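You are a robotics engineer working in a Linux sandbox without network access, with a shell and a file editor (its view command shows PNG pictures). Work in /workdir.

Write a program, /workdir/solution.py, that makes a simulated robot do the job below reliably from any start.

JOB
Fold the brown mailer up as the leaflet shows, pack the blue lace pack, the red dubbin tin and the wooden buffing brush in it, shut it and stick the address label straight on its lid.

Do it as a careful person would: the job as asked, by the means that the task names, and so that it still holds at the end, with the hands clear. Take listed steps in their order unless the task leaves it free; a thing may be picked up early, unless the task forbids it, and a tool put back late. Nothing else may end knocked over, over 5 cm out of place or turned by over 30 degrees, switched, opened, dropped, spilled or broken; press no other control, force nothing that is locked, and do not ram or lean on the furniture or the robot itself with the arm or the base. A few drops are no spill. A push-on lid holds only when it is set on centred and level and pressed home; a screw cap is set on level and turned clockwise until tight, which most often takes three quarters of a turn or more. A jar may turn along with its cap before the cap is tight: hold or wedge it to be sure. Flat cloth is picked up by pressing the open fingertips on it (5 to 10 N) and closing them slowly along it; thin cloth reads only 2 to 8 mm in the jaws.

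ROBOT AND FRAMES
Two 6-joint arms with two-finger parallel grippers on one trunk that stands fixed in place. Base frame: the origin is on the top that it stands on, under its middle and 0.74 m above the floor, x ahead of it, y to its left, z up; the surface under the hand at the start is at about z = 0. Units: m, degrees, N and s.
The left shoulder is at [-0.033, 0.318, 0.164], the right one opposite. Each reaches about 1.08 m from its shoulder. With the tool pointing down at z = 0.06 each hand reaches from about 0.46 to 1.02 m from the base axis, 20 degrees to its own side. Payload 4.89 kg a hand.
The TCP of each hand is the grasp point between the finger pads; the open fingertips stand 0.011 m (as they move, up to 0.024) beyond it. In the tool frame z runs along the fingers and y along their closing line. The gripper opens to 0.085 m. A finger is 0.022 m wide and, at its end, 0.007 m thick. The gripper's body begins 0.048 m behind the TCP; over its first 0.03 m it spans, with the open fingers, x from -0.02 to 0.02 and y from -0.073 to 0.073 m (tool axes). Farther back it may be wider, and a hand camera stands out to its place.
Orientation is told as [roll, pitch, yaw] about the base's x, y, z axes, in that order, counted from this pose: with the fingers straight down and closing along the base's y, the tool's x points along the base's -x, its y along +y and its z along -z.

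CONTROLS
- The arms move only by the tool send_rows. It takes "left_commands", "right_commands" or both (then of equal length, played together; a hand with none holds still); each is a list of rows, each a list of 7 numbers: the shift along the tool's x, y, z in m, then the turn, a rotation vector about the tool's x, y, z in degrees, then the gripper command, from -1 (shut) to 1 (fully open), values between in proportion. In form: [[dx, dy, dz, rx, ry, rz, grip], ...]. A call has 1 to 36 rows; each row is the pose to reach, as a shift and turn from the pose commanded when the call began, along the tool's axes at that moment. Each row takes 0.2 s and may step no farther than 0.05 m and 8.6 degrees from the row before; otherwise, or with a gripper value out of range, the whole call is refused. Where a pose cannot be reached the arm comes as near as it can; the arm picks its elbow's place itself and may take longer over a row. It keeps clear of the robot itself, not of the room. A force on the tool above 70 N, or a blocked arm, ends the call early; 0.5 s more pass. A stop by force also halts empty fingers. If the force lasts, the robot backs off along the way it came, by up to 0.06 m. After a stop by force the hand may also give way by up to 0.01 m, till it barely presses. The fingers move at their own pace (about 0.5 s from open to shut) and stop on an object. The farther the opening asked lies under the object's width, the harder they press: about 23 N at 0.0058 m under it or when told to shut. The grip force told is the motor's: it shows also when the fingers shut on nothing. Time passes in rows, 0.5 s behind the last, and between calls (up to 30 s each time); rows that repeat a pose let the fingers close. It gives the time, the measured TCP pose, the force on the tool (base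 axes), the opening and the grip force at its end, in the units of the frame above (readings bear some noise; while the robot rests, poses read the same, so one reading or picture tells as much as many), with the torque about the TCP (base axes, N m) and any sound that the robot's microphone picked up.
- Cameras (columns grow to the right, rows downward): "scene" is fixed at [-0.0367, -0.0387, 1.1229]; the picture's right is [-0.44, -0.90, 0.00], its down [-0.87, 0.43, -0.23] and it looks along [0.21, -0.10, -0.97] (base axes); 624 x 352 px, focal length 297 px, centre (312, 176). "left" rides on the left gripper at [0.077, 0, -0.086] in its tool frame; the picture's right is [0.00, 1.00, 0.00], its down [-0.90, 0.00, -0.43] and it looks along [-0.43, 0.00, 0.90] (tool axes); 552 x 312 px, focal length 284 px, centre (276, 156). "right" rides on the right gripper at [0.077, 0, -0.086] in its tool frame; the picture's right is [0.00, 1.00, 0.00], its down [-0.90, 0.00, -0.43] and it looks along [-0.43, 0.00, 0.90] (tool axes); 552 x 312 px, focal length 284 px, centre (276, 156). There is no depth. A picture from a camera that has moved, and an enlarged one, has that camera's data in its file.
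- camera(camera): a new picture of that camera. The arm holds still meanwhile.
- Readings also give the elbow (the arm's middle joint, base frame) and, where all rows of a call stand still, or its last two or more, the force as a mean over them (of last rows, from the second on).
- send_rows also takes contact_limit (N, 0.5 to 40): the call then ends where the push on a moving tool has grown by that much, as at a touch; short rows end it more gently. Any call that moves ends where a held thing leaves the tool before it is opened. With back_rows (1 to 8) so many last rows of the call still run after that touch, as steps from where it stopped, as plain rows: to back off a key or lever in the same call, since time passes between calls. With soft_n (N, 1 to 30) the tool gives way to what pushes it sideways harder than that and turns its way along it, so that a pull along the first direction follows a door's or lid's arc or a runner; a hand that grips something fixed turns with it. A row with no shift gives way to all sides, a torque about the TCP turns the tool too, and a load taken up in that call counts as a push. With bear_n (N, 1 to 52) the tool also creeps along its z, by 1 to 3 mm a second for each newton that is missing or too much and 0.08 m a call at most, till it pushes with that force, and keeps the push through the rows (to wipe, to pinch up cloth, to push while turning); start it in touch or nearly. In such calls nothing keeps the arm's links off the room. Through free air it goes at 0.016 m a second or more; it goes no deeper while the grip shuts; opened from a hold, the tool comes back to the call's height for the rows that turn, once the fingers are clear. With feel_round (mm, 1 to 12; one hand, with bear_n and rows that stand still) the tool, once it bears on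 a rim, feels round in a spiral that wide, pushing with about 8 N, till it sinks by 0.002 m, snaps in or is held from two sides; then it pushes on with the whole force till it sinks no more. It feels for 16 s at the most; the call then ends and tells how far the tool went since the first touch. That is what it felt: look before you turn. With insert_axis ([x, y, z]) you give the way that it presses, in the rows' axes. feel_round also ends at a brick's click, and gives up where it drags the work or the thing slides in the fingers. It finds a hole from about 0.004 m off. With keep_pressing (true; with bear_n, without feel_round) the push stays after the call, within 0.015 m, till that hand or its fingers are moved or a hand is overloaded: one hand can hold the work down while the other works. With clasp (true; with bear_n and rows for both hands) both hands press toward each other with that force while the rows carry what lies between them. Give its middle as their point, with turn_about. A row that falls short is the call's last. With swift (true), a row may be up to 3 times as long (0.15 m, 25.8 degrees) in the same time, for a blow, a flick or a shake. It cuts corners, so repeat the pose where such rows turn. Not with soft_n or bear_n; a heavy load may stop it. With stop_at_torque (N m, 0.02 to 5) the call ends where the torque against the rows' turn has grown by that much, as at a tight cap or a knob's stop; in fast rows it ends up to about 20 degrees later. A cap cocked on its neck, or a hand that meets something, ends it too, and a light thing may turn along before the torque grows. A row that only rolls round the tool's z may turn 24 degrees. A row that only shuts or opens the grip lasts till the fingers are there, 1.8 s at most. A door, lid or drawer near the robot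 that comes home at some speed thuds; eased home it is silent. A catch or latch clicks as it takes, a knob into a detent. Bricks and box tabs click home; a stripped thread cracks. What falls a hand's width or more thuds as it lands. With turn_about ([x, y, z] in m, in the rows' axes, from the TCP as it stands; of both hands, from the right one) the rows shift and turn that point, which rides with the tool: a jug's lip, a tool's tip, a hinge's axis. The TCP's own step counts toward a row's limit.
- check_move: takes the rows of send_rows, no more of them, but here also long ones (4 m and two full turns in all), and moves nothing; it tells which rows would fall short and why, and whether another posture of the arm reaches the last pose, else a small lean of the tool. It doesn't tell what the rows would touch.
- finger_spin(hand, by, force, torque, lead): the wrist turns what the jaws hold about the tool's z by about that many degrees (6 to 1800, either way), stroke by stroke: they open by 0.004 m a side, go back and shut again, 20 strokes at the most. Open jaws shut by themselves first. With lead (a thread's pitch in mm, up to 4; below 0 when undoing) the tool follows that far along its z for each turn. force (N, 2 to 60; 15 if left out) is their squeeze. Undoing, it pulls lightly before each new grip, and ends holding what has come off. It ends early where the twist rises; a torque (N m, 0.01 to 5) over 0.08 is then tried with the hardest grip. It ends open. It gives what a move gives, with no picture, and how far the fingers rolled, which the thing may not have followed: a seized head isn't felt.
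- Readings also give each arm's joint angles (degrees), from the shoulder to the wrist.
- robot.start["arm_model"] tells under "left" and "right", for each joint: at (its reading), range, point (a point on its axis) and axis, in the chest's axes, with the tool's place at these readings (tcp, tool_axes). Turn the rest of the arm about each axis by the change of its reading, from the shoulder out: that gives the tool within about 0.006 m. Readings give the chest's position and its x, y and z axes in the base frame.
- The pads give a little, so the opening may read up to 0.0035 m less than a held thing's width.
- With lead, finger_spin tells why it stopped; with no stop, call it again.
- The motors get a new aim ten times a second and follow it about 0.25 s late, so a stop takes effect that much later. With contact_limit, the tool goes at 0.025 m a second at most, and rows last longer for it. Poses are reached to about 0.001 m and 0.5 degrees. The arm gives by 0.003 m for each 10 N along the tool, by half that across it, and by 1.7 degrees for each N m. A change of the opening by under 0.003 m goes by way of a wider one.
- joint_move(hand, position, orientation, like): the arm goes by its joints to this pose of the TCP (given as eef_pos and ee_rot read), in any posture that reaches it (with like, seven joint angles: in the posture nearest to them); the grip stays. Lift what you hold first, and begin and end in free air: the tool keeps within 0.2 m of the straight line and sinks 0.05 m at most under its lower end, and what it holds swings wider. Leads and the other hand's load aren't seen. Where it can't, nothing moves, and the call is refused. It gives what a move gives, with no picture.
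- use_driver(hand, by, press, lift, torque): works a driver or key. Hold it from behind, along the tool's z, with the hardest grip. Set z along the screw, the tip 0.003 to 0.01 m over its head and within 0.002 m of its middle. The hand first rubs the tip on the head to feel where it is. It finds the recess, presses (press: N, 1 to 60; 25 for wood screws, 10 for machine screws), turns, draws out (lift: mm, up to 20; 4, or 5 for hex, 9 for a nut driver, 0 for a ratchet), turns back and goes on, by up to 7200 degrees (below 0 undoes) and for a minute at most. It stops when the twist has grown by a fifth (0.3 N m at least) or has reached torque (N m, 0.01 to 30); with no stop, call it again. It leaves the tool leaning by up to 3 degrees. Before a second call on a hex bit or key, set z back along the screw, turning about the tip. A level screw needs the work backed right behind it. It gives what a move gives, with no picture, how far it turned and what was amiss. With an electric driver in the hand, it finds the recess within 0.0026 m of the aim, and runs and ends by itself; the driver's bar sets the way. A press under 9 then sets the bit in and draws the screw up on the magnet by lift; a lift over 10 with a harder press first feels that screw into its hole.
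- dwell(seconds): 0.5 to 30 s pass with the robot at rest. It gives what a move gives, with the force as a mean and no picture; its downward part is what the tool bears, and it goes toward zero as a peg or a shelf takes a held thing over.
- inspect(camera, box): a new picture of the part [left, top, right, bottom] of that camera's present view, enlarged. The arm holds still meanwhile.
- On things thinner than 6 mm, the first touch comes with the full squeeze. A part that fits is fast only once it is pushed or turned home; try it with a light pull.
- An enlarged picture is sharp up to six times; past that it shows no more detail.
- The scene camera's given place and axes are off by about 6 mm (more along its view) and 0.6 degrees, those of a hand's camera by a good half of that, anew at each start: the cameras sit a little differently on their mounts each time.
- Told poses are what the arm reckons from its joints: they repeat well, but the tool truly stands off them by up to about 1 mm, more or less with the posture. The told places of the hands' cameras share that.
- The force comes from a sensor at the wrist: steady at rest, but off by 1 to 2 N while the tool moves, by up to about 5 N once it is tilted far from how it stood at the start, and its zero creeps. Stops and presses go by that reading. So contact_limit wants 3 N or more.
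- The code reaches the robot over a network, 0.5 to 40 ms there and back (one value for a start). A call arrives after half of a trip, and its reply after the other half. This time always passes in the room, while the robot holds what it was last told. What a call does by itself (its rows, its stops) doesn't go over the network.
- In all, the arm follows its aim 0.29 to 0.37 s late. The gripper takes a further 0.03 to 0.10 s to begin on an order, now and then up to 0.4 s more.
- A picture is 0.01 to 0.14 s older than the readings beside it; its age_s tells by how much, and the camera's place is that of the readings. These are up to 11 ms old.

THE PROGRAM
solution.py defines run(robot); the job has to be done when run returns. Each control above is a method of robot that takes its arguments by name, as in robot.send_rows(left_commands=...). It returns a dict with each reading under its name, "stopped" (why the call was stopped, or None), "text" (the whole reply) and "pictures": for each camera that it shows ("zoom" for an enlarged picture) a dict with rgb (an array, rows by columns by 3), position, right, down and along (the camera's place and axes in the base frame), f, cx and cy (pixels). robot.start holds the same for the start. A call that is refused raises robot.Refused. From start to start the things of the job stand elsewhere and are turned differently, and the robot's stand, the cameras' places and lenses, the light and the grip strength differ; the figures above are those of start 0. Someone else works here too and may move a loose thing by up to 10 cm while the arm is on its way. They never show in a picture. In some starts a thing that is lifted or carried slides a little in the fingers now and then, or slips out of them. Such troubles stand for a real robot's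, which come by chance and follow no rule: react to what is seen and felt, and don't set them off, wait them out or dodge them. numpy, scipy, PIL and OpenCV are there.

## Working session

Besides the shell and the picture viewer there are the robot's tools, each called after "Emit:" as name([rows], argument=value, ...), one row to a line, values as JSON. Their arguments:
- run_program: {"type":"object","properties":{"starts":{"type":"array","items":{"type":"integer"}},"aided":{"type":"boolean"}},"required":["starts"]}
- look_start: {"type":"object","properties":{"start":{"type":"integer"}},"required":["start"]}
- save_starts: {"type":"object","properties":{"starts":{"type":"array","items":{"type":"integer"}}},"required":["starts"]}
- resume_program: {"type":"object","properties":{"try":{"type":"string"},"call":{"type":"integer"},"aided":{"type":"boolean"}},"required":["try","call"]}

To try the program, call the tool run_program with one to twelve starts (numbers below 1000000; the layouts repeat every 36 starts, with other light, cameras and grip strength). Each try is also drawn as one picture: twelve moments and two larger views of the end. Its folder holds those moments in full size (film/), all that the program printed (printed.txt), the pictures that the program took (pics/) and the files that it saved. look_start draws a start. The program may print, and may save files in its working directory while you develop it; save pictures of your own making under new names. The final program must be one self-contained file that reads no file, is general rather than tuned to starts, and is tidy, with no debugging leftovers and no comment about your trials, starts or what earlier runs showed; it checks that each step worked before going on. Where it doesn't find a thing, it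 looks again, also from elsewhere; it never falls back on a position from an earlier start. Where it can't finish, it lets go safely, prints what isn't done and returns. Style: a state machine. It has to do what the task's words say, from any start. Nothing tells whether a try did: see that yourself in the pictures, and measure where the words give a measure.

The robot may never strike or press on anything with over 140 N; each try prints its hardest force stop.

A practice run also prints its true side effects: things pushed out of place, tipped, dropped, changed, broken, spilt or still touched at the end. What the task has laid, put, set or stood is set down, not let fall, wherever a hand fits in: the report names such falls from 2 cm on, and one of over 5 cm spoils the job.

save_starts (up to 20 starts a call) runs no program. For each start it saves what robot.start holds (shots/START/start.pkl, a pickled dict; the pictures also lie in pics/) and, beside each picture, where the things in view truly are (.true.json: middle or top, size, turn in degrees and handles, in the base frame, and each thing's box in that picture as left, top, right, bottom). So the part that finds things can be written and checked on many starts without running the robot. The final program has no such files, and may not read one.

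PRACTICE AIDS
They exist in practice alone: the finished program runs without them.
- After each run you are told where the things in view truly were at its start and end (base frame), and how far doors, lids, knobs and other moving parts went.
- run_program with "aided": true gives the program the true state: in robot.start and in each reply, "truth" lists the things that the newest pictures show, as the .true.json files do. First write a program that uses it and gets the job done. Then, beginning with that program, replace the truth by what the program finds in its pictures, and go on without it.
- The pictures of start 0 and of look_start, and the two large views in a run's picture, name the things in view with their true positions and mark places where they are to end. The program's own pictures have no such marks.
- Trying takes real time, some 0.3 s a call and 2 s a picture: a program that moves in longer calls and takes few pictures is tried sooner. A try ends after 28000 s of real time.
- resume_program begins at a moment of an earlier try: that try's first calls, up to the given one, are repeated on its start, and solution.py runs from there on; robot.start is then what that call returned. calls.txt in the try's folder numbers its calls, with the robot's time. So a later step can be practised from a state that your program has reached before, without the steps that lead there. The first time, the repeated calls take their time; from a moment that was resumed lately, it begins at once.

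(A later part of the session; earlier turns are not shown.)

```bash
cd /workdir && cat src/d_plan.py
```

```text
# --------------------------------------------------------------------------
# Planning
# --------------------------------------------------------------------------

TIGHT, ROOMY = 6.0, 30.0  # the least clearance taken, and one beyond which more is no better
MAST = [Box(np.eye(4), (-48, -48, 0), (48, 48, 70)), Box(np.eye(4), (-95, -32, 65), (85, 32, 118)),
        Box(pose((0, 0, 100), rot(Y, -9.6)), (-22, -22, 0), (22, 22, 1000))]
CEILING = 690.0  # the arms stay under any shelf over the table
FOOT_RADIUS, SHOULDER_SWEEP = 70.0, 225.0


class Room:
    """What is known of the things on the table."""

    def __init__(self):
        self.mailer, self.folds = None, {}
        self.goods, self.label = {}, None
        self.blocks = {}  # name: Box
        self.table = np.zeros((2, 2))  # its lowest and highest x and y
        self.walls = np.zeros((2, 2))  # the same for the space that the arms may use
        self.tight = TIGHT  # it grows where the robot won't go as near as that
        self.headroom = 0.0  # the hands keep above this while the table is not known

    def card(self):
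        return [] if self.mailer is None else mailer_boxes(self.mailer, [self.folds])

    def wall_distance(self, points):
        x, y = points[..., 0], points[..., 1]
        (x0, y0), (x1, y1) = np.float32(self.walls)
        return np.minimum(np.minimum(x - x0, x1 - x), np.minimum(y - y0, y1 - y))

    def arm_gap(self, balls, ignore=()):
        """An arm's distance from itself, the walls, the table and all that stands on it but the mailer."""
        boxes = MAST + [box for name, box in self.blocks.items() if name not in ignore]
        gaps = np.minimum(box_distance(boxes, balls), self.wall_distance(balls))
        heights = balls[..., LINKS, 2]
        gaps[..., LINKS] = np.minimum(gaps[..., LINKS], np.minimum(heights, CEILING - heights))
        if self.headroom:
            gaps[..., WRIST_ON] = np.minimum(gaps[..., WRIST_ON], balls[..., WRIST_ON, 2] - self.headroom)
        return np.nan_to_num(np.minimum(own_gap(balls), (gaps - ARM_RADII)[..., MOVING].min(-1)), nan=-np.inf)

    def travel_gap(self, hand, q, gap, other, boxes, load=None):
        """The clearance of an arm on its way, with a load (balls in the tool's frame, radius)."""
        T, balls = arm_shape(hand, q, gap)
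        moving, radii = balls[..., MOVING, :], ARM_RADII[MOVING]
        clear = np.minimum(self.arm_gap(balls), arms_gap(balls, other))
        clear = np.minimum(clear, np.minimum(box_gap(boxes, moving, radii), (moving[..., 2] - radii).min(-1)))
        if load is not None:
            held, radii = np.float32(apply(T, load[0])), np.full(len(load[0]), load[1])
            boxes = boxes + MAST + list(self.blocks.values())
            for each in (box_gap(boxes, held, radii), ball_gap(held, radii, other, ARM_RADII),
                         ball_gap(held, radii, balls[..., :19, :], ARM_RADII[:19]), (held[..., 2] - radii).min(-1)):
                clear = np.minimum(clear, each)
        return clear

    def on_table(self, frames, points, margin):
        places = apply(frames, points)[..., :2]
        return ((places > self.table[0] + margin) & (places < self.table[1] - margin)).all((-1, -2))

    def mailer_gap(self, frames, rim):
        """For the mailer at each of these frames: its clearance, and how much of
        it lies flat in the slit under the robot's feet."""
        points = np.float32(apply(frames, rim))
        feet = np.minimum(np.hypot(points[..., 0] - SHOULDER[0], np.abs(points[..., 1]) + SHOULDER[1]) - FOOT_RADIUS,
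                          box_distance(MAST, points))
        gap = np.minimum(box_distance(self.blocks.values(), points), self.wall_distance(points)).min(-1)
        raised = rim[:, 2] > 2 * CARD
        if raised.any():
            gap = np.minimum(gap, feet[..., raised].min(-1))
        steady = self.on_table(frames, rim.mean(0)[None], 45) & self.on_table(frames, np.zeros((1, 3)), 15)
        return np.where(steady, gap, -np.inf), (feet <= 5).mean(-1)


def swings_freely(hand, frames, rim):
    """Whether an arm's shoulder can swing past the mailer, at each of these frames."""
    tall = apply(frames, rim[rim[:, 2] > 95])[..., :2]
    return (norm(tall - SWUNG_AWAY[hand][0, :2]) > SHOULDER_SWEEP).all(-1)


def stroke_balls(room, hand, frames, keys, boxes=(), ignore=(), slack=0.0):
    """An arm's balls along keys, given in each of these frames, and its least clearance.
    The blocks `boxes`, given in the same frame as the keys, count for all but the gripper."""
    balls = np.zeros((len(frames), len(keys), len(ARM), 3), np.float32)
    clear = np.full(len(frames), -np.inf)
    if not len(frames):
        return balls, clear
    q = joints(hand, frames[:, None] @ np.array([T for T, _ in keys]), slack)
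    reached = np.isfinite(q).all((1, 2)) & (np.abs(np.diff(q, axis=1)) < 100).all((1, 2))
    if reached.any():
        balls[reached] = shape = arm_shape(hand, q[reached], np.array([gap for _, gap in keys]))[1]
        local = apply(np.float32(inv(frames[reached]))[:, None], shape[..., LINKS, :])
        clear[reached] = np.minimum(room.arm_gap(shape, ignore), box_gap(boxes, local, ARM_RADII[LINKS])).min(1)
    return balls, clear


def thinned(keys):
    """The keys that differ enough from the one before to be worth checking."""
    kept = keys[:1]
    for T, gap in keys[1:]:
        if norm(apply(T, [(0, 0, 0), (80, 0, -HAND)]) - apply(kept[-1][0], [(0, 0, 0), (80, 0, -HAND)])).max() > 35:
            kept.append((T, gap))
    return kept + keys[-1:]


def cramp(clear, least):
    """The cost of a small clearance, in mm of dragging."""
    return np.where(clear >= least, np.interp(clear, (0, 18, ROOMY), (600, 144, 0)), np.inf)


class Way:
    """A step with the hands chosen for it and their strokes."""

    def __init__(self, step, hand, work, helps):
        self.step, self.hand, self.helper, self.work, self.helps = step, hand, OTHER[hand], work, helps
        self.legs = work.legs


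def rate_work(room, step, hand, work, frames, least):
    """The working arm's balls and its clearance, for the mailer at each frame."""
    balls, clear = stroke_balls(room, hand, frames, thinned(work.keys()), step.before)
    fits = np.flatnonzero(clear >= least)
    clear[fits[np.isnan(joints(hand, frames[fits, None] @ np.array([T for T, _ in work.keys()]))).any((1, 2))]] = -np.inf
    for (leg, k), boxes in step.moments.items():
        fits = clear >= least
        clear[fits] = np.minimum(clear[fits], stroke_balls(room, hand, frames[fits], [work.legs[leg][k]], boxes)[1])
    fits = clear >= least
    if work.fetch:
        fetching = stroke_balls(room, hand, np.eye(4)[None], work.fetch.keys())[0]
        local = apply(inv(frames[fits])[:, None], fetching[..., WRIST_ON, :])
        clear[fits] = np.minimum(clear[fits], box_gap(step.before, local, ARM_RADII[WRIST_ON]).min(1))
    if not step.helps:
        clear[fits] = np.minimum(clear[fits], arms_gap(balls[fits], SWUNG_AWAY[OTHER[hand]]).min(1))
    return balls, clear


def rate_step(room, steps, frames, least, limit=np.inf):
    """For the mailer at each frame: the cost of the best way among these steps, and that way."""
    best, ways = np.zeros(len(frames)) + limit, [None] * len(frames)
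    for step in steps:
        gaps, buried = zip(*(room.mailer_gap(frames, rim) for rim in step.rims))
        place_cost = step.cost + cramp(np.min(gaps, 0), least) / 2 + 1500 * np.max(buried, 0)
        for hand in HANDS:
            place_cost[~swings_freely(hand, frames, step.rims[-1])] += 100 if step.helps else np.inf
        for hand in HANDS:
            works = [work for work in step.work if hand in work.hands]
            index = np.flatnonzero((place_cost < best) & bool(works))
            floor, holds = place_cost[index], {}
            for job, (strokes, during) in step.helps.items():
                holds[job] = [stroke_balls(room, OTHER[hand], frames[index], thinned(stroke.keys()[:-2]),
                                           step.before if during else step.boxes) for stroke in strokes]
                for stroke, (_, clear) in zip(strokes, holds[job]):
                    clear[~room.on_table(frames[index], stroke.bears, 20)] = -np.inf
                floor = floor + cramp(np.max([clear for _, clear in holds[job]], 0), least)
            for work in works:
                rows = np.flatnonzero((floor + work.cost < best[index]) & room.on_table(frames[index], work.bears, 8))
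                if not len(rows):
                    continue
                balls, clear = rate_work(room, step, hand, work, frames[index[rows]], least)
                cost, picks = place_cost[index[rows]] + work.cost + cramp(clear, least), {}
                for job, (strokes, during) in step.helps.items():
                    alive = np.flatnonzero(cost < best[index[rows]])
                    near = stroke_balls(room, hand, frames[index[rows[alive]]], thinned(work.keys(during)))[0] \
                        if during else balls[alive]
                    costs = np.full((len(strokes), len(rows)), np.inf)
                    for k, (held, clear) in enumerate(holds[job]):
                        held, clear = held[rows[alive]], clear[rows[alive]]
                        fits = cramp(clear, least) + strokes[k].cost < costs[:, alive].min(0)
                        for working, moment in ((near, -1), (near if during else near[:, [0, -1]], 0)):
                            clear[fits] = np.minimum(clear[fits], arms_gap(working[fits], held[fits, moment, None]).min(1))
                            fits &= clear >= least
                        costs[k, alive[fits]] = cramp(clear[fits], least) + strokes[k].cost
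                    cost, picks[job] = cost + costs.min(0), [strokes[k] for k in costs.argmin(0)]
                for k in np.flatnonzero(cost < best[index[rows]]):
                    best[index[rows[k]]] = cost[k]
                    ways[index[rows[k]]] = Way(step, hand, work, {job: picks[job][k] for job in picks})
    return np.where([way is None for way in ways], np.inf, best), ways


def rate_fetch(room, hand, stroke, ignore):
    """The cost of a stroke, given in the base frame, on a thing that stays where it is."""
    balls, clear = stroke_balls(room, hand, np.eye(4)[None], stroke.keys(), ignore=ignore)
    return float(cramp(min(clear[0], arms_gap(balls, SWUNG_AWAY[OTHER[hand]]).min()), TIGHT)) + stroke.cost


def folding_steps(room, folds):
    """The steps that may come next on the way from the blank to the open box."""
    if "front wall" not in folds:
        return front_wall_steps(folds)
    if "back wall" not in folds:
        return lid_lifting_steps(folds)
    if folds["back wall"] < 60:
        return back_wall_steps(folds)
    return [step for side in SIDES if f"{side} inner wall" not in folds for step in side_steps(folds, side)]


def packing_steps(room, folds):
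    """The step that packs the next of the goods."""
    for name in GOODS:
        if name not in folds:
            picks = [stroke.changed(room.goods[name]) for stroke in goods_picks(name)]
            fetches = [min(((pick, hand, rate_fetch(room, hand, pick, ("board", name))) for pick in picks),
                           key=lambda fetch: fetch[2]) for hand in HANDS]
            return [Step("pack", folds, [goods_placing(name).after(*fetch) for fetch in fetches], {END: {name: True}})]
    return []


def label_steps(room, folds):
    """The label may be taken by either free corner, and read from the front or else from the back."""
    steps = []
    for s in (1, -1):
        options = []
        for hand, aside, camera, bend in itertools.product(HANDS, (0, 30, -25, 60), (90, -90), (12, 35)):
            peel = label_peel(aside, camera, bend).on_side(s).changed(room.label)
            options.append((rate_fetch(room, hand, peel, ("label", "feeder")), hand, peel, aside, camera))
        for turn in (0, 180):
            goal = lying(*LABEL_AT[:2], turn, LABEL_AT[2])
            lays = [label_lay(aside, camera).on_side(s).changed(goal).after(peel, hand, cost)
                    for cost, hand, peel, aside, camera in sorted(options, key=lambda option: option[0])[:6]]
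            steps.append(Step("label", folds, lays, {END: {"label": True}}, 4 * turn,
                              hold=(label_holds(s, goal), ("free", "leave"))))
    return steps


def closing_steps(room, folds):
    """The steps that may come next on the way from the packed box to the labelled parcel."""
    wings = [step for side in SIDES if f"{side} lid wing" not in folds for step in wing_steps(folds, side)]
    if wings or "lid" not in folds:
        return wings or shutting_steps(folds)
    if "label" not in folds:
        return label_steps(room, folds)
    return [] if "smoothing" in folds else smoothing_steps(folds)


def in_parts(function, frames, size=1500):
    return np.concatenate([function(frames[k:k + size]) for k in range(0, len(frames), size)], -1)


CELL = np.array([20.0, 20.0, 12.0])  # of the grid of the mailer's places and turns
NEW_GRIP = 120.0


def grip_fits(room, hand, stroke, frames, rim, boxes, berth=12):
    """Whether a hand can keep its hold on the mailer at each of these frames.
    Close to the arm's own foot, fingertips that press while they move would jam."""
    balls, clear = stroke_balls(room, hand, frames, stroke.legs["come"][-1:], boxes, slack=(12 - berth) / 2)
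    fits = (clear > berth) & room.on_table(frames, stroke.bears, 25 + berth) & swings_freely(OTHER[hand], frames, rim)
    if stroke.only_presses():
        fits &= norm(apply(frames, stroke.bears[0])[:, :2] - SWUNG_AWAY[hand][0, :2]) > 430
    fits[fits] = arms_gap(balls[fits], SWUNG_AWAY[OTHER[hand]]).min(1) > berth
    return fits


def toll(gap, buried):
    """How many times a stretch of the mailer's way counts where it is tight."""
    return 1 + 6 * buried + np.clip(ROOMY - gap, 0, ROOMY) / 5


class DragMap:
    """The spots of a grid, and what it costs to drag the mailer there by its front wall.
    It sets out from any of the spots `sources`, each at its own cost."""

    def __init__(self, room, folds, sources, costs):
        self.grips = list(itertools.product(HANDS, drag_grips(folds)))
        boxes, rim, here = standing_boxes([folds]), mailer_rim(folds), sources[costs.argmin()]
        low = np.minimum(sources[:, :2].min(0), (100, -450)) - 60
        high = np.maximum(sources[:, :2].max(0), (room.table[1, 0] - 80, 450)) + 60
        first = np.append(np.floor((low - here[:2]) / CELL[:2]), 0).astype(int)
        shape = (*np.ceil((high - low) / CELL[:2]).astype(int) + 1, round(360 / CELL[2]))
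        cells = np.indices(shape).reshape(3, -1).T
        self.spots, count = here + (cells + first) * CELL, len(cells)
        number = np.full(np.add(shape, (1, 1, 0)), -1)
        number[tuple(cells.T)] = np.arange(count)

        def numbers(places):
            return number[tuple((places.astype(int) % number.shape).T)]

        starts = numbers(np.round((sources - here) / CELL) - first)
        gap, buried = in_parts(lambda frames: np.array(room.mailer_gap(frames, rim)), lying(*self.spots.T))
        free = gap >= np.clip(gap[starts].min() - 1, 0, TIGHT + 4)
        free[starts] = True

        # Layer 0 of the graph is the mailer let go of. Each grip has a layer above it; then come the sources.
        self.first_source = (len(self.grips) + 1) * count
        entries = self.first_source + np.arange(len(starts))
        root = entries[-1] + 1
        edges = [(np.full(len(starts), root), entries, costs + 1), (entries, starts, np.ones(len(starts)))]
        for layer, grip in enumerate(self.grips, 1):
            fits = free.copy()
            fits[free] = in_parts(lambda frames: grip_fits(room, *grip, frames, rim, boxes), lying(*self.spots[free].T))
            cell, fee = np.flatnonzero(fits), np.full(fits.sum(), NEW_GRIP / 2)
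            edges += [(cell, layer * count + cell, fee), (layer * count + cell, cell, fee)]
            sliding = grip[1].only_presses()
            for move in filter(any, itertools.product((-1, 0, 1), (-1, 0, 1), (0,) if sliding else (-1, 0, 1))):
                beside = numbers(cells[cell] + move)
                a, b = (each[fits[beside] & (beside >= 0)] for each in (cell, beside))
                length = norm(move * CELL * (0.5, 0.5, 1.25)) * toll(gap[b], buried[b]) * (1 + sliding)
                edges.append((layer * count + a, layer * count + b, length))
        a, b, length = map(np.concatenate, zip(*edges))
        cost, self.before = dijkstra(sparse.csr_matrix((length, (a, b)), (root + 1,) * 2), True, root, True)
        self.cost = cost[:count]

    def way_to(self, goal):
        """The source that a spot is reached from, and the first haul (hand, stroke, frames) or None."""
        nodes = [goal]
        while nodes[0] < self.first_source:
            nodes.insert(0, self.before[nodes[0]])
        layers, cells = np.divmod(nodes[2:], len(self.spots))
        haul = None
        if layers.any():
            spots = self.spots[cells[:layers.argmin()]]
            spots[:, 2] = np.unwrap(spots[:, 2], period=360)
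            spots[1:-1] = (spots[:-2] + 2 * spots[1:-1] + spots[2:]) / 4
            hand, stroke = self.grips[layers[0] - 1]
            haul = hand, stroke, lying(*spots[:9 if stroke.only_presses() else None].T)
        return nodes[0] - self.first_source, haul


class ShoveTree:
    """The same for the flat blank and the shut box, which have no wall to take hold of:
    the spots that a few shoves in a row take them to. Later shoves are given more room."""

    def __init__(self, room, folds, sources, costs):
        self.room, self.boxes, self.rim = room, standing_boxes([folds]), mailer_rim(folds)
        self.spots, self.cost, self.ways = sources, costs, [(k, None) for k in range(len(costs))]
        options = list(itertools.product(HANDS, shoves(folds)))
        newest = np.argsort(costs)[:200]
        for berth in (12, 18, 20, 20, 20, 20, 20)[:3 if folds else None]:
            spots, costs, ways = [self.spots], [self.cost], list(self.ways)
            for hand, (stroke, motions) in options:
                for rows, frames, cost in self.outcomes(hand, stroke, motions, newest, berth):
                    spots.append(spot_of(frames[:, -1]))
                    costs.append(cost)
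                    ways += [(self.ways[row][0], self.ways[row][1] or (hand, stroke, way)) for row, way in zip(rows, frames)]
            spots, costs = np.vstack(spots), np.concatenate(costs)
            order = np.argsort(costs)
            kept = order[np.unique(np.round(spots[order] / CELL), axis=0, return_index=True)[1]]
            newest = np.flatnonzero(kept >= len(self.ways))
            newest = np.random.default_rng(0).permutation(newest)[:250]
            self.spots, self.cost, self.ways = spots[kept], costs[kept], [ways[k] for k in kept]

    def outcomes(self, hand, stroke, motions, rows, berth):
        """For each length of a shove: the rows that it can set out from, the mailer's frames and the costs."""
        def fits(frames):
            return grip_fits(self.room, hand, stroke, frames, self.rim, self.boxes, berth)

        rows = rows[fits(lying(*self.spots[rows].T))]
        frames = (lying(*self.spots[rows].T)[:, None, None] @ motions).reshape(-1, *motions.shape[1:])
        least = np.clip(self.room.mailer_gap(frames[:, 0], self.rim)[0] - 1, 0, berth)
        rows = np.repeat(rows, len(motions))
        cost = self.cost[rows] + NEW_GRIP * (1 + stroke.only_presses() / 2)
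        for k in range(1, motions.shape[1]):
            gap, buried = self.room.mailer_gap(frames[:, k], self.rim)
            cost, alive = cost + 12 * toll(gap, buried), (gap >= least) & fits(frames[:, k])
            rows, frames, least, cost = rows[alive], frames[alive], least[alive], cost[alive]
            if not len(rows):
                return
            yield rows, frames[:, :k + 1], cost

    def way_to(self, goal):
        return self.ways[goal]


def hauls(room, folds, sources=None, costs=np.zeros(1)):
    kind = DragMap if "front wall" in folds and "lid" not in folds else ShoveTree
    return kind(room, folds, spot_of(room.mailer)[None] if sources is None else sources, costs)


def rate_spots(room, steps, spots, fares, slack=0.0, best=np.inf):
    """The cost of getting to each spot and doing one of the steps there, and the ways.
    Spots that cost more than the best one by over `slack` are left out."""
    costs, ways = np.full(len(fares), np.inf), np.empty(len(fares), object)
    order = np.argsort(fares)
    for k in range(0, len(order), 500):
        rows = order[k:k + 500][fares[order[k:k + 500]] < best + slack]
        if not len(rows):
            break
        costs[rows], ways[rows] = rate_step(room, steps, lying(*spots[rows].T), room.tight + 4, best + slack - fares[rows])
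        costs[rows] += fares[rows]
        best = min(best, costs[rows].min())
    return costs, ways


def spot_distance(a, b):
    return norm(wrap(a - b, np.array([1e9, 1e9, 360])) * (1, 1, 2.5))


def plan_ahead(room, next_steps, folds, slack, *sources):
    """Finds places for all the steps of a stage, so that none leads into a dead end.
    Returns the source set out from and a list of (a step's result, its spot), or None."""
    groups = [list(group) for _, group in itertools.groupby(next_steps(room, folds), lambda step: step.result)]
    if not groups:
        return sources[1].argmin(), []
    reach, options = hauls(room, folds, *sources), []
    for steps in groups:
        best = min((costs.min() for costs, _ in options), default=np.inf)
        options.append((rate_spots(room, steps, reach.spots, reach.cost, slack, best)[0], steps[0].result))
    for costs, result in sorted(options, key=lambda option: option[0].min()):
        rows = np.flatnonzero(np.isfinite(costs))
        found = len(rows) and plan_ahead(room, next_steps, {**folds, **result}, slack, reach.spots[rows], costs[rows])
        if found:
            row = rows[found[0]]
            return reach.way_to(row)[0], [(result, reach.spots[row])] + found[1]
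    return None


def plan_step(room, steps, content, aim=None):
    """Returns the next haul toward where one of the steps can be done, near the spot `aim`, or
    else the way to do it here. The mailer stays where it is if that costs under `content`."""
    def detour(spots):
        return 0 if aim is None else 10 * np.maximum(spot_distance(spots, aim) - 20, 0)

    (best,), (way,) = rate_step(room, steps, room.mailer[None], room.tight)
    best += detour(spot_of(room.mailer))
    if best >= content:
        reach = hauls(room, room.folds)
        costs = rate_spots(room, steps, reach.spots, reach.cost + detour(reach.spots), best=best)[0]
        if costs.min() < best - 10:
            return reach.way_to(costs.argmin())[1], None
    if way is None:
        raise Trouble("there is no room for the hands")
    return None, way


def joint_line(a, b):
    return np.linspace(a, b, int((np.abs(b - a) / (2, 2, 2, 4, 4, 7)).max()) + 2)


def find_route(gap_at, start, goal, berth):
    """Joint angles from start to goal that keep clear, or None. Two trees are grown toward each other."""
    ends = np.array([start, goal])
    end_gaps = gap_at(ends)
    scale = np.array([1, 1, 1, 0.6, 0.6, 0.25])

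    def clear_part(a, b):
        line = joint_line(a, b)
        wanted = np.minimum((end_gaps - 2 + berth / 44 * norm((line[:, None] - ends) * scale)).min(1), berth)
        return line[:np.argmin(np.append(gap_at(line) >= wanted, False))]

    def joined(a, b):
        return len(clear_part(a, b)) == len(joint_line(a, b))

    def grow(tree, target):
        branch = min(tree, key=lambda each: norm((each[-1] - target) * scale))
        part = clear_part(branch[-1], target)
        if len(part) > 1:
            tree.append(branch + [part[-1]])
        return len(part) > 1

    chance = np.random.default_rng(0)
    trees = [[start]], [[goal]]
    for attempt in range(250):
        if joined(trees[0][-1][-1], trees[1][-1][-1]):
            break
        spread = min(10 + attempt / 2, 50) * chance.normal(size=6)
        target = np.clip(start + chance.uniform() * (goal - start) + spread - (0, 10, 5, 0, 0, 0), *JOINT_RANGE.T)
        if grow(trees[attempt % 2], target):
            grow(trees[1 - attempt % 2], trees[attempt % 2][-1][-1])
    else:
        return None
    corners = trees[0][-1] + trees[1][-1][::-1]
    route = np.vstack([joint_line(a, b) for a, b in zip(corners, corners[1:])])
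    for _ in range(60 * (len(corners) > 2)):
        i, j = np.sort(chance.integers(len(route), size=2))
        if joined(route[i], route[j]):
            route = np.vstack([route[:i], joint_line(route[i], route[j]), route[j + 1:]])
    return route
```

```bash
cd /workdir && cat src/e_rig.py src/h_job.py
```

```text
# --------------------------------------------------------------------------
# Moving the hands
# --------------------------------------------------------------------------

GIVE = 0.3  # mm that the arm yields for each newton along the tool


class Rig:
    """The robot, moved through keys (pose, finger gap) in the base frame."""

    def __init__(self, robot, room):
        self.robot, self.room, self.reading = robot, room, robot.start
        self.aim = {hand: self.at(hand) for hand in HANDS}
        self.gap = {hand: min(self.opening(hand), OPEN) for hand in HANDS}
        self.heard = ""

    def at(self, hand):
        axes = Rotation.from_euler("xyz", self.reading[f"{hand}_ee_rot"], degrees=True).as_matrix() @ DOWN
        return pose(1000 * np.array(self.reading[f"{hand}_eef_pos"]), axes)

    def opening(self, hand):
        return 1000 * self.reading[f"{hand}_finger_gap"]

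    def force(self, hand):
        return np.array(self.reading[f"{hand}_contact_force"])

    def balls(self, hand):
        return arm_shape(hand, joints(hand, self.aim[hand]), self.gap[hand])[1]

    def send(self, rows, **options):
        """Plays rows {hand: keys}. Returns whether an asked-for touch ended them."""
        while any(rows.values()):
            count = min(np.argmax([norm(turn_between(self.aim[hand], T)) > 165 for T, _ in keys[:36]] + [True])
                        for hand, keys in rows.items())
            commands = {f"{hand}_commands": self.commands(hand, keys[:count]) for hand, keys in rows.items()}
            self.reading = self.robot.send_rows(**commands, **options)
            self.heard += self.reading.get("heard", "")
            stopped = self.reading["stopped"] or next(
                (text for name, text in self.reading.items() if "out of reach" in name), None)
            if stopped:
                return self.go_on(stopped, rows, count, options)
            rows = {hand: keys[count:] for hand, keys in rows.items()}
        return False

    def go_on(self, stopped, rows, count, options):
        """Deals with a call that ended early. Card that springs off the fingers ends one, and
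        so does a row that falls a little short: after these the rows go on."""
        idle = {hand: [(self.aim[hand], self.gap[hand])] for hand in HANDS if hand not in rows}
        self.aim.update({hand: self.at(hand) for hand in (HANDS if self.reading["stopped"] else rows)})
        if "as was asked" in stopped:
            return True
        short = re.search(r"short by ([\d.]+) m and ([\d.]+)", stopped)
        if "left the tool" not in stopped and not (short and float(short[1]) < 0.011 and float(short[2]) < 5):
            raise Trouble(f"the arm stopped: {stopped}")
        if any(norm(keys[0][0][:3, 3] - self.aim[hand][:3, 3]) > 2 for hand, keys in idle.items()):
            self.move(idle, 60)
        done = int(re.search(r"\d+|$", stopped)[0] or count) - (not short)
        rest = {hand: keys[done:] for hand, keys in rows.items()}
        self.gap.update({hand: keys[0][1] for hand, keys in rest.items() if keys})
        return self.move(rest, 245, **options)

    def commands(self, hand, keys):
        start, rows = self.aim[hand], []
        for T, gap in keys:
            if abs(gap - self.gap[hand]) > 3.2 or gap == 0:
                self.gap[hand] = gap
            row = (*(inv(start) @ T)[:3, 3] / 1000, *turn_between(start, T), 2 * self.gap[hand] / OPEN - 1)
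            rows.append([float(value) for value in row])
            self.aim[hand] = T
        return rows

    def move(self, ways, speed=100.0, settle=0, **options):
        """Moves the hands together through their keys {hand: keys}, at up to speed mm/s."""
        rows = {hand: [(self.aim[hand], self.gap[hand])] for hand in ways}
        for keys in zip(*ways.values()):
            pairs = [(rows[hand][-1], end) for hand, end in zip(ways, keys)]
            need = max(max(norm(B[:3, 3] - A[:3, 3]) / (0.2 * speed), norm(turn_between(A, B)) / 8.2)
                       for (A, _), (B, _) in pairs)
            count = max(1, int(np.ceil(need - 1e-6)))
            for hand, ((A, a), (B, b)) in zip(ways, pairs):
                rows[hand] += [(blend(A, B, u), a + u * (b - a)) for u in np.arange(1, count + 1) / count]
        return self.send({hand: keys[1:] + keys[-1:] * settle for hand, keys in rows.items()}, **options)

    def nudge(self, hand, shift, speed=30.0, **options):
        return self.move({hand: [(shifted(self.aim[hand], shift), self.gap[hand])]}, speed, **options)

    def fingers(self, hand, gap):
        self.move({hand: [(self.aim[hand], gap)]}, settle=1)

    def dwell(self, seconds):
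        self.reading = self.robot.dwell(seconds=seconds)

    def routes(self, moves, load, berth):
        """The routes for moves (hand, joint angles, gap) made one after the other, or None."""
        boxes = self.room.card()
        arms = {hand: (joints(hand, self.aim[hand], 8), self.gap[hand]) for hand in HANDS}
        legs = []
        for hand, q, gap in moves:
            other = arm_shape(OTHER[hand], *arms[OTHER[hand]])[1]
            if arms_gap(arm_shape(hand, q, gap)[1], other) < -5:
                return None
            legs.append((hand, arms[hand][0], q, max(gap, arms[hand][1]), other))
            arms[hand] = q, gap
        routes = []
        for hand, start, end, gap, other in legs:
            routes.append(find_route(lambda q: self.room.travel_gap(hand, q, gap, other, boxes, load), start, end, berth))
            if routes[-1] is None:
                return None
        return routes

    def follow(self, hand, route, gap):
        poses = arm_shape(hand, route, gap)[0]
        kept = [0]
        for k in range(1, len(poses) - 1):
            A, B = poses[kept[-1]], poses[k + 1]
            if norm(B[:3, 3] - A[:3, 3]) > 96 or norm(turn_between(A, B)) > 16.4 or \
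                    np.abs(route[k + 1] - route[kept[-1]])[:5].max() > 14:
                kept.append(k)
        if np.ptp(route, axis=0).max() > 0.01 or gap != self.gap[hand]:
            self.move({hand: [(poses[k], gap) for k in kept[1:] + [-1]]}, 240)

    def rests(self, hand, balls):
        """Postures in which an arm keeps clear of the other one's balls, the nearest first."""
        now = joints(hand, self.aim[hand], 8)
        postures = np.vstack([now, RESTS + now * (0, 0, 0, 0, 0, 1)])
        boxes = self.room.card()
        clear = self.room.travel_gap(hand, postures[:, None], self.gap[hand], balls, boxes).min(1)
        clear[0] = clear[0] if self.aim[hand][2, 3] > 330 else -np.inf
        cost = cramp(clear, 0) + np.abs(postures - now).max(1)
        return [(hand, postures[k], self.gap[hand]) for k in np.argsort(cost) if np.isfinite(cost[k])]

    def travel(self, strokes, **options):
        if not self.try_travel(strokes, **options):
            raise Trouble("the arms find no clear way")

    def try_travel(self, strokes, load=None, alone=False):
        """Takes hands through free air to the first of their keys {hand: keys}.
        Unless one is to move alone, a hand without keys gets out of their way."""
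        goals = {hand: (hand, joints(hand, keys[0][0], 4), keys[0][1]) for hand, keys in strokes.items()}
        if np.isnan([q for _, q, _ in goals.values()]).any():
            return False
        orders = list(itertools.permutations(goals.values())) if alone or len(goals) == 2 else []
        for hand in () if alone else goals:
            last = [goals[OTHER[hand]]] if len(goals) == 2 else []
            for rest in self.rests(OTHER[hand], key_balls(hand, strokes[hand]))[:4]:
                orders.append([rest, goals[hand], *last])
                orders += [[aside, rest, goals[hand], *last] for aside in self.rests(hand, arm_shape(*rest)[1][None])[:1]]
        for berth, moves in itertools.product((22, 11, 5), orders):
            routes = self.routes(moves, load, berth)
            if routes:
                for (hand, _, gap), route in zip(moves, routes):
                    self.follow(hand, route, gap)
                return True
        return False

    def press(self, hand, on, force):
        """Presses the fingertips down with about this force on what is expected at the key `on`."""
        free = self.force(hand)[2]
        self.move({hand: [(shifted(on[0], -GIVE * force * Z), on[1])]}, 30, settle=1)
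        for _ in range(3):
            missing = force - (self.force(hand)[2] - free)
            if abs(missing) < 1.5 + 0.15 * force:
                return
            self.nudge(hand, -GIVE * missing * Z, settle=1)
        raise Trouble("the fingers do not bear where they should")

    def feel(self, hand, on):
        """How much higher than at the key `on` the fingertips meet what is under them."""
        self.press(hand, on, 5)
        return self.at(hand)[2, 3] - on[0][2, 3]


# --------------------------------------------------------------------------
# The job, as a state machine
# --------------------------------------------------------------------------

class Job:
    """Each state is a method that returns the next one:

    survey -> plan -> (drag -> plan) -> one of the steps -> verify -> plan ... -> finish

    A Trouble in any of them leads to recover, and from there to plan or to give_up."""

    def __init__(self, robot):
        self.robot, self.room = robot, Room()
        self.rig = Rig(robot, self.room)
        self.eyes = Eyes(self.rig, self.room)
        self.itinerary, self.way, self.haul, self.hauls_made = [], None, None, 0
        self.steps = {"front wall": self.front_wall, "lift lid": self.lift_lid, "back wall": self.back_wall,
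                      "side": self.side, "pack": self.pack, "wing": self.wing, "shut": self.shut,
                      "label": self.label, "smooth": self.smooth}

    def run(self):
        state = self.survey
        while state:
            try:
                state = state()
            except (Trouble, self.robot.Refused) as trouble:
                state = self.recover(trouble)

    # ---- Parts that the states share

    def placed(self, keys):
        return [(self.room.mailer @ T, gap) for T, gap in keys]

    def play(self, hand, keys, speed=80.0, **options):
        return self.rig.move({hand: self.placed(keys)}, speed, **options)

    def arrive(self, strokes, **options):
        self.rig.travel({hand: self.placed(stroke.keys()) for hand, stroke in strokes.items()}, **options)

    def check_in_place(self):
        before = spot_of(self.room.mailer)
        self.eyes.find_mailer()
        if spot_distance(spot_of(self.room.mailer), before) > 12:
            raise Moved("the mailer has moved")

    def take_hold(self, hand, stroke, force=25.0):
        self.play(hand, stroke.legs["come"])
        if "on" in stroke.legs:
            self.rig.press(hand, self.placed(stroke.legs["on"])[0], force)
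        if "shut" in stroke.legs:
            self.rig.fingers(hand, 0)

    def let_go(self, hand, stroke):
        if "shut" in stroke.legs:
            self.rig.fingers(hand, stroke.legs["leave"][0][1])
        self.play(hand, stroke.legs["leave"], 150)

    def begin(self, job="hold", force=25.0):
        """Both hands come to the mailer and the helper takes hold. Returns the working hand and its legs."""
        way = self.way
        self.arrive({way.helper: way.helps[job], way.hand: way.work})
        self.check_in_place()
        self.take_hold(way.helper, way.helps[job], force)
        self.check_in_place()
        return way.hand, way.legs

    def end(self, job="hold"):
        self.let_go(self.way.helper, self.way.helps[job])
        return self.verify

    # ---- The states

    def survey(self):
        self.eyes.survey()
        return self.plan

    def plan(self):
        room = self.room
        stage = next((steps for steps in (folding_steps, packing_steps, closing_steps) if steps(room, room.folds)), None)
        if stage is None:
            return self.finish
        expected = spot_of(room.mailer)
        self.eyes.find_mailer()
        if not self.itinerary or spot_distance(spot_of(room.mailer), expected) > 25:
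            found = plan_ahead(room, stage, room.folds, 300) or plan_ahead(room, stage, room.folds, np.inf)
            self.itinerary = found[1] if found else [(None, None)]
        result, aim = self.itinerary[0]
        steps = [step for step in stage(room, room.folds) if result in (None, step.result)]
        self.haul, self.way = plan_step(room, steps, 900 if self.hauls_made else 400, aim)
        if self.haul:
            return self.drag
        self.hauls_made = 0
        return self.steps[self.way.step.name]

    def drag(self):
        rig, (hand, stroke, frames) = self.rig, self.haul
        self.hauls_made += 1
        if self.hauls_made > 16:
            raise Trouble("the mailer does not come to where there is room")
        over, gap = stroke.keys()[0]
        rig.travel({hand: [(frame @ over, gap) for frame in frames]})
        self.check_in_place()
        if "push" in stroke.legs:
            self.play(hand, stroke.legs["come"])
            on, held = self.placed(stroke.legs["on"])[0], stroke.legs["push"][0][0]
            level = 0.0 if self.room.folds else rig.feel(hand, on) + 1
            poses = [shifted(T, level * Z) for T in (on[0], *(frames @ held))]
        elif stroke.only_presses():
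            self.take_hold(hand, stroke, 16)
            places = apply(frames, stroke.bears[0])
            poses = shifted(rig.aim[hand], (places[1:] - places[0]) / CREEP)
        else:
            self.take_hold(hand, stroke)
            poses = frames[1:] @ inv(self.room.mailer) @ rig.aim[hand]
        rig.move({hand: [(T, 0.0 if "shut" in stroke.legs else gap) for T in poses]}, 85)
        self.room.mailer = frames[-1]
        self.let_go(hand, stroke)
        return self.plan

    def front_wall(self):
        rig, (hand, legs) = self.rig, self.begin(force=30)
        self.play(hand, legs["come"])
        level = rig.feel(hand, self.placed(legs["on"])[0]) * Z
        for name, speed in (("aside", 70), ("lift", 12), ("fold", 50), ("leave", 100)):
            rig.move({hand: [(shifted(T, level), gap) for T, gap in self.placed(legs[name])]}, speed)
            if name == "fold":
                rig.dwell(4)
        return self.end()

    def lift_lid(self):
        (hand, legs), helper, helps = self.begin("tip"), self.way.helper, self.way.helps
        self.play(helper, helps["tip"].legs["tip"], 30)
        self.play(hand, legs["come"] + legs["rest"])
        self.play(helper, helps["tip"].legs["shut"], 30)
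        self.let_go(helper, helps["tip"])
        self.arrive({helper: helps["floor"]}, alone=True)
        self.take_hold(helper, helps["floor"])
        self.play(hand, legs["lift"], 125)
        self.rig.dwell(2)
        self.play(hand, legs["leave"], 150)
        return self.end("floor")

    def back_wall(self):
        hand, legs = self.begin()
        self.play(hand, legs["come"] + legs["fold"], 120)
        self.rig.dwell(4)
        self.play(hand, legs["leave"], 150)
        return self.end()

    def side(self):
        (hand, legs), helper, hold = self.begin(), self.way.helper, self.way.helps["hold"]
        self.play(hand, legs["come"] + legs.get("ears", []), 125)
        if "roll" not in legs:
            self.play(hand, legs["leave"], 150)
            return self.end()
        self.play(hand, legs["stand"] + legs["beside"], 130)
        self.play(helper, hold.legs["tip"], 30)
        self.play(hand, legs["under"], 125)
        self.play(helper, hold.legs["shut"], 30)
        self.play(hand, legs["lift"], 125)
        self.play(hand, legs["roll"], 40, settle=2)
        self.play(hand, legs["sink"], 40)
        self.latch(hand, legs["leave"])
        return self.end()

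    def latch(self, hand, leave):
        """The fingers bring the tabs over their slots, and the palm presses them home."""
        rig = self.rig
        rig.heard = ""
        astride = self.placed(leave)[0][0]
        for gap in (8.0, 7.0, 6.0):
            rig.fingers(hand, gap)
            rig.nudge(hand, -22 * Z, 20, settle=6)
            rig.move({hand: [(rig.at(hand), gap)]})
            rig.fingers(hand, 14)
            rig.move({hand: [(astride, 14)]})
            if "click" in rig.heard:
                break
        rig.fingers(hand, 35)
        self.play(hand, leave, 150)
        if "click" not in rig.heard:
            raise Trouble("the tabs did not click")

    def pack(self):
        rig, room, way = self.rig, self.room, self.way
        hand, legs, (name,) = way.hand, way.legs, way.step.result
        rig.travel({hand: way.work.fetch.keys() + self.placed(way.work.keys())})
        planned = room.goods[name]
        self.eyes.find_goods(name, hand)
        if spot_distance(spot_of(room.goods[name]), spot_of(planned)) > 20:
            raise Moved(f"the {name} has moved")
        pick = way.work.fetch.changed(room.goods[name] @ inv(planned)).legs
        rig.move({hand: pick["come"]}, 80)
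        rig.fingers(hand, 0)
        rig.move({hand: pick["lift"]}, 80)
        width, length, height = GOODS[name]
        load = apply(inv(goods_grip(name)), [(0, y, height / 2) for y in np.linspace(-1, 1, 3) * (length - width) / 2]), 28
        self.arrive({hand: way.work}, load=load, alone=True)
        self.eyes.find_mailer()
        self.play(hand, legs["come"], 70)
        self.play(hand, legs["down"], 25, contact_limit=8)
        rig.fingers(hand, width + 7)
        self.play(hand, legs["leave"][1:], 80)
        return self.verify

    def wing(self):
        hand, legs = self.begin()
        self.play(hand, legs["fold"], 70)
        self.rig.dwell(4)
        self.play(hand, legs["leave"], 100)
        return self.end()

    def shut(self):
        rig, (hand, legs) = self.rig, self.begin()
        self.play(hand, legs["take"], 120)
        rig.fingers(hand, 0)
        self.play(hand, legs["crease"], 40)
        rig.dwell(2)
        self.play(hand, legs["ease"], 60)
        rig.fingers(hand, 30)
        for name, speed in (("over", 120), ("guide", 45), ("close", 40)):
            self.play(hand, legs[name], speed)
        rig.dwell(4)
        self.play(hand, legs["leave"], 100)
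        return self.end()

    def label(self):
        rig, room, way = self.rig, self.room, self.way
        hand, helper, legs, planned = way.hand, way.helper, way.legs, room.label
        self.eyes.find_label()
        if spot_distance(spot_of(room.label), spot_of(planned)) > 12:
            raise Moved("the label has moved")
        peel = way.work.fetch.changed(room.label @ inv(planned))
        rig.travel({hand: peel.keys() + self.placed(way.work.keys())})
        self.eyes.find_label(hand)
        rig.move({hand: peel.legs["come"]}, 60)
        rig.fingers(hand, 0)
        rig.move({hand: peel.legs["peel"]}, 30)
        rig.move({hand: peel.legs["leave"]}, 80)
        load = apply(inv(peel.legs["come"][-1][0]) @ room.label, [(x, y, -10) for x in (-25, 25) for y in (-22, 22)]), 38
        self.arrive({hand: way.work}, load=load, alone=True)
        self.eyes.find_mailer()
        self.play(hand, legs["come"] + legs["lay"], 45, settle=2)
        self.arrive({helper: way.helps["hold"]}, alone=True)
        self.take_hold(helper, way.helps["hold"], 15)
        self.play(hand, legs["free"], 15)
        self.play(hand, legs["leave"], 25)
        return self.end()

    def smooth(self):
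        rig, hand, legs = self.rig, self.way.hand, self.way.legs
        self.arrive({hand: self.way.work})
        self.check_in_place()
        for T, gap in self.placed(legs["dabs"]):
            rig.move({hand: [(shifted(T, 14 * Z), gap)]}, 60, settle=2)
            rig.press(hand, (T, gap), 12)
            rig.move({hand: [(shifted(T, 14 * Z), gap)]})
        self.play(hand, legs["leave"])
        return self.verify

    def verify(self):
        self.room.folds.update(self.way.step.result)
        self.itinerary.pop(0)
        self.eyes.verify(self.way.step)
        return self.plan

    def finish(self):
        self.eyes.final()

    def recover(self, trouble):
        self.itinerary = []
        return self.plan if isinstance(trouble, Moved) else None
```

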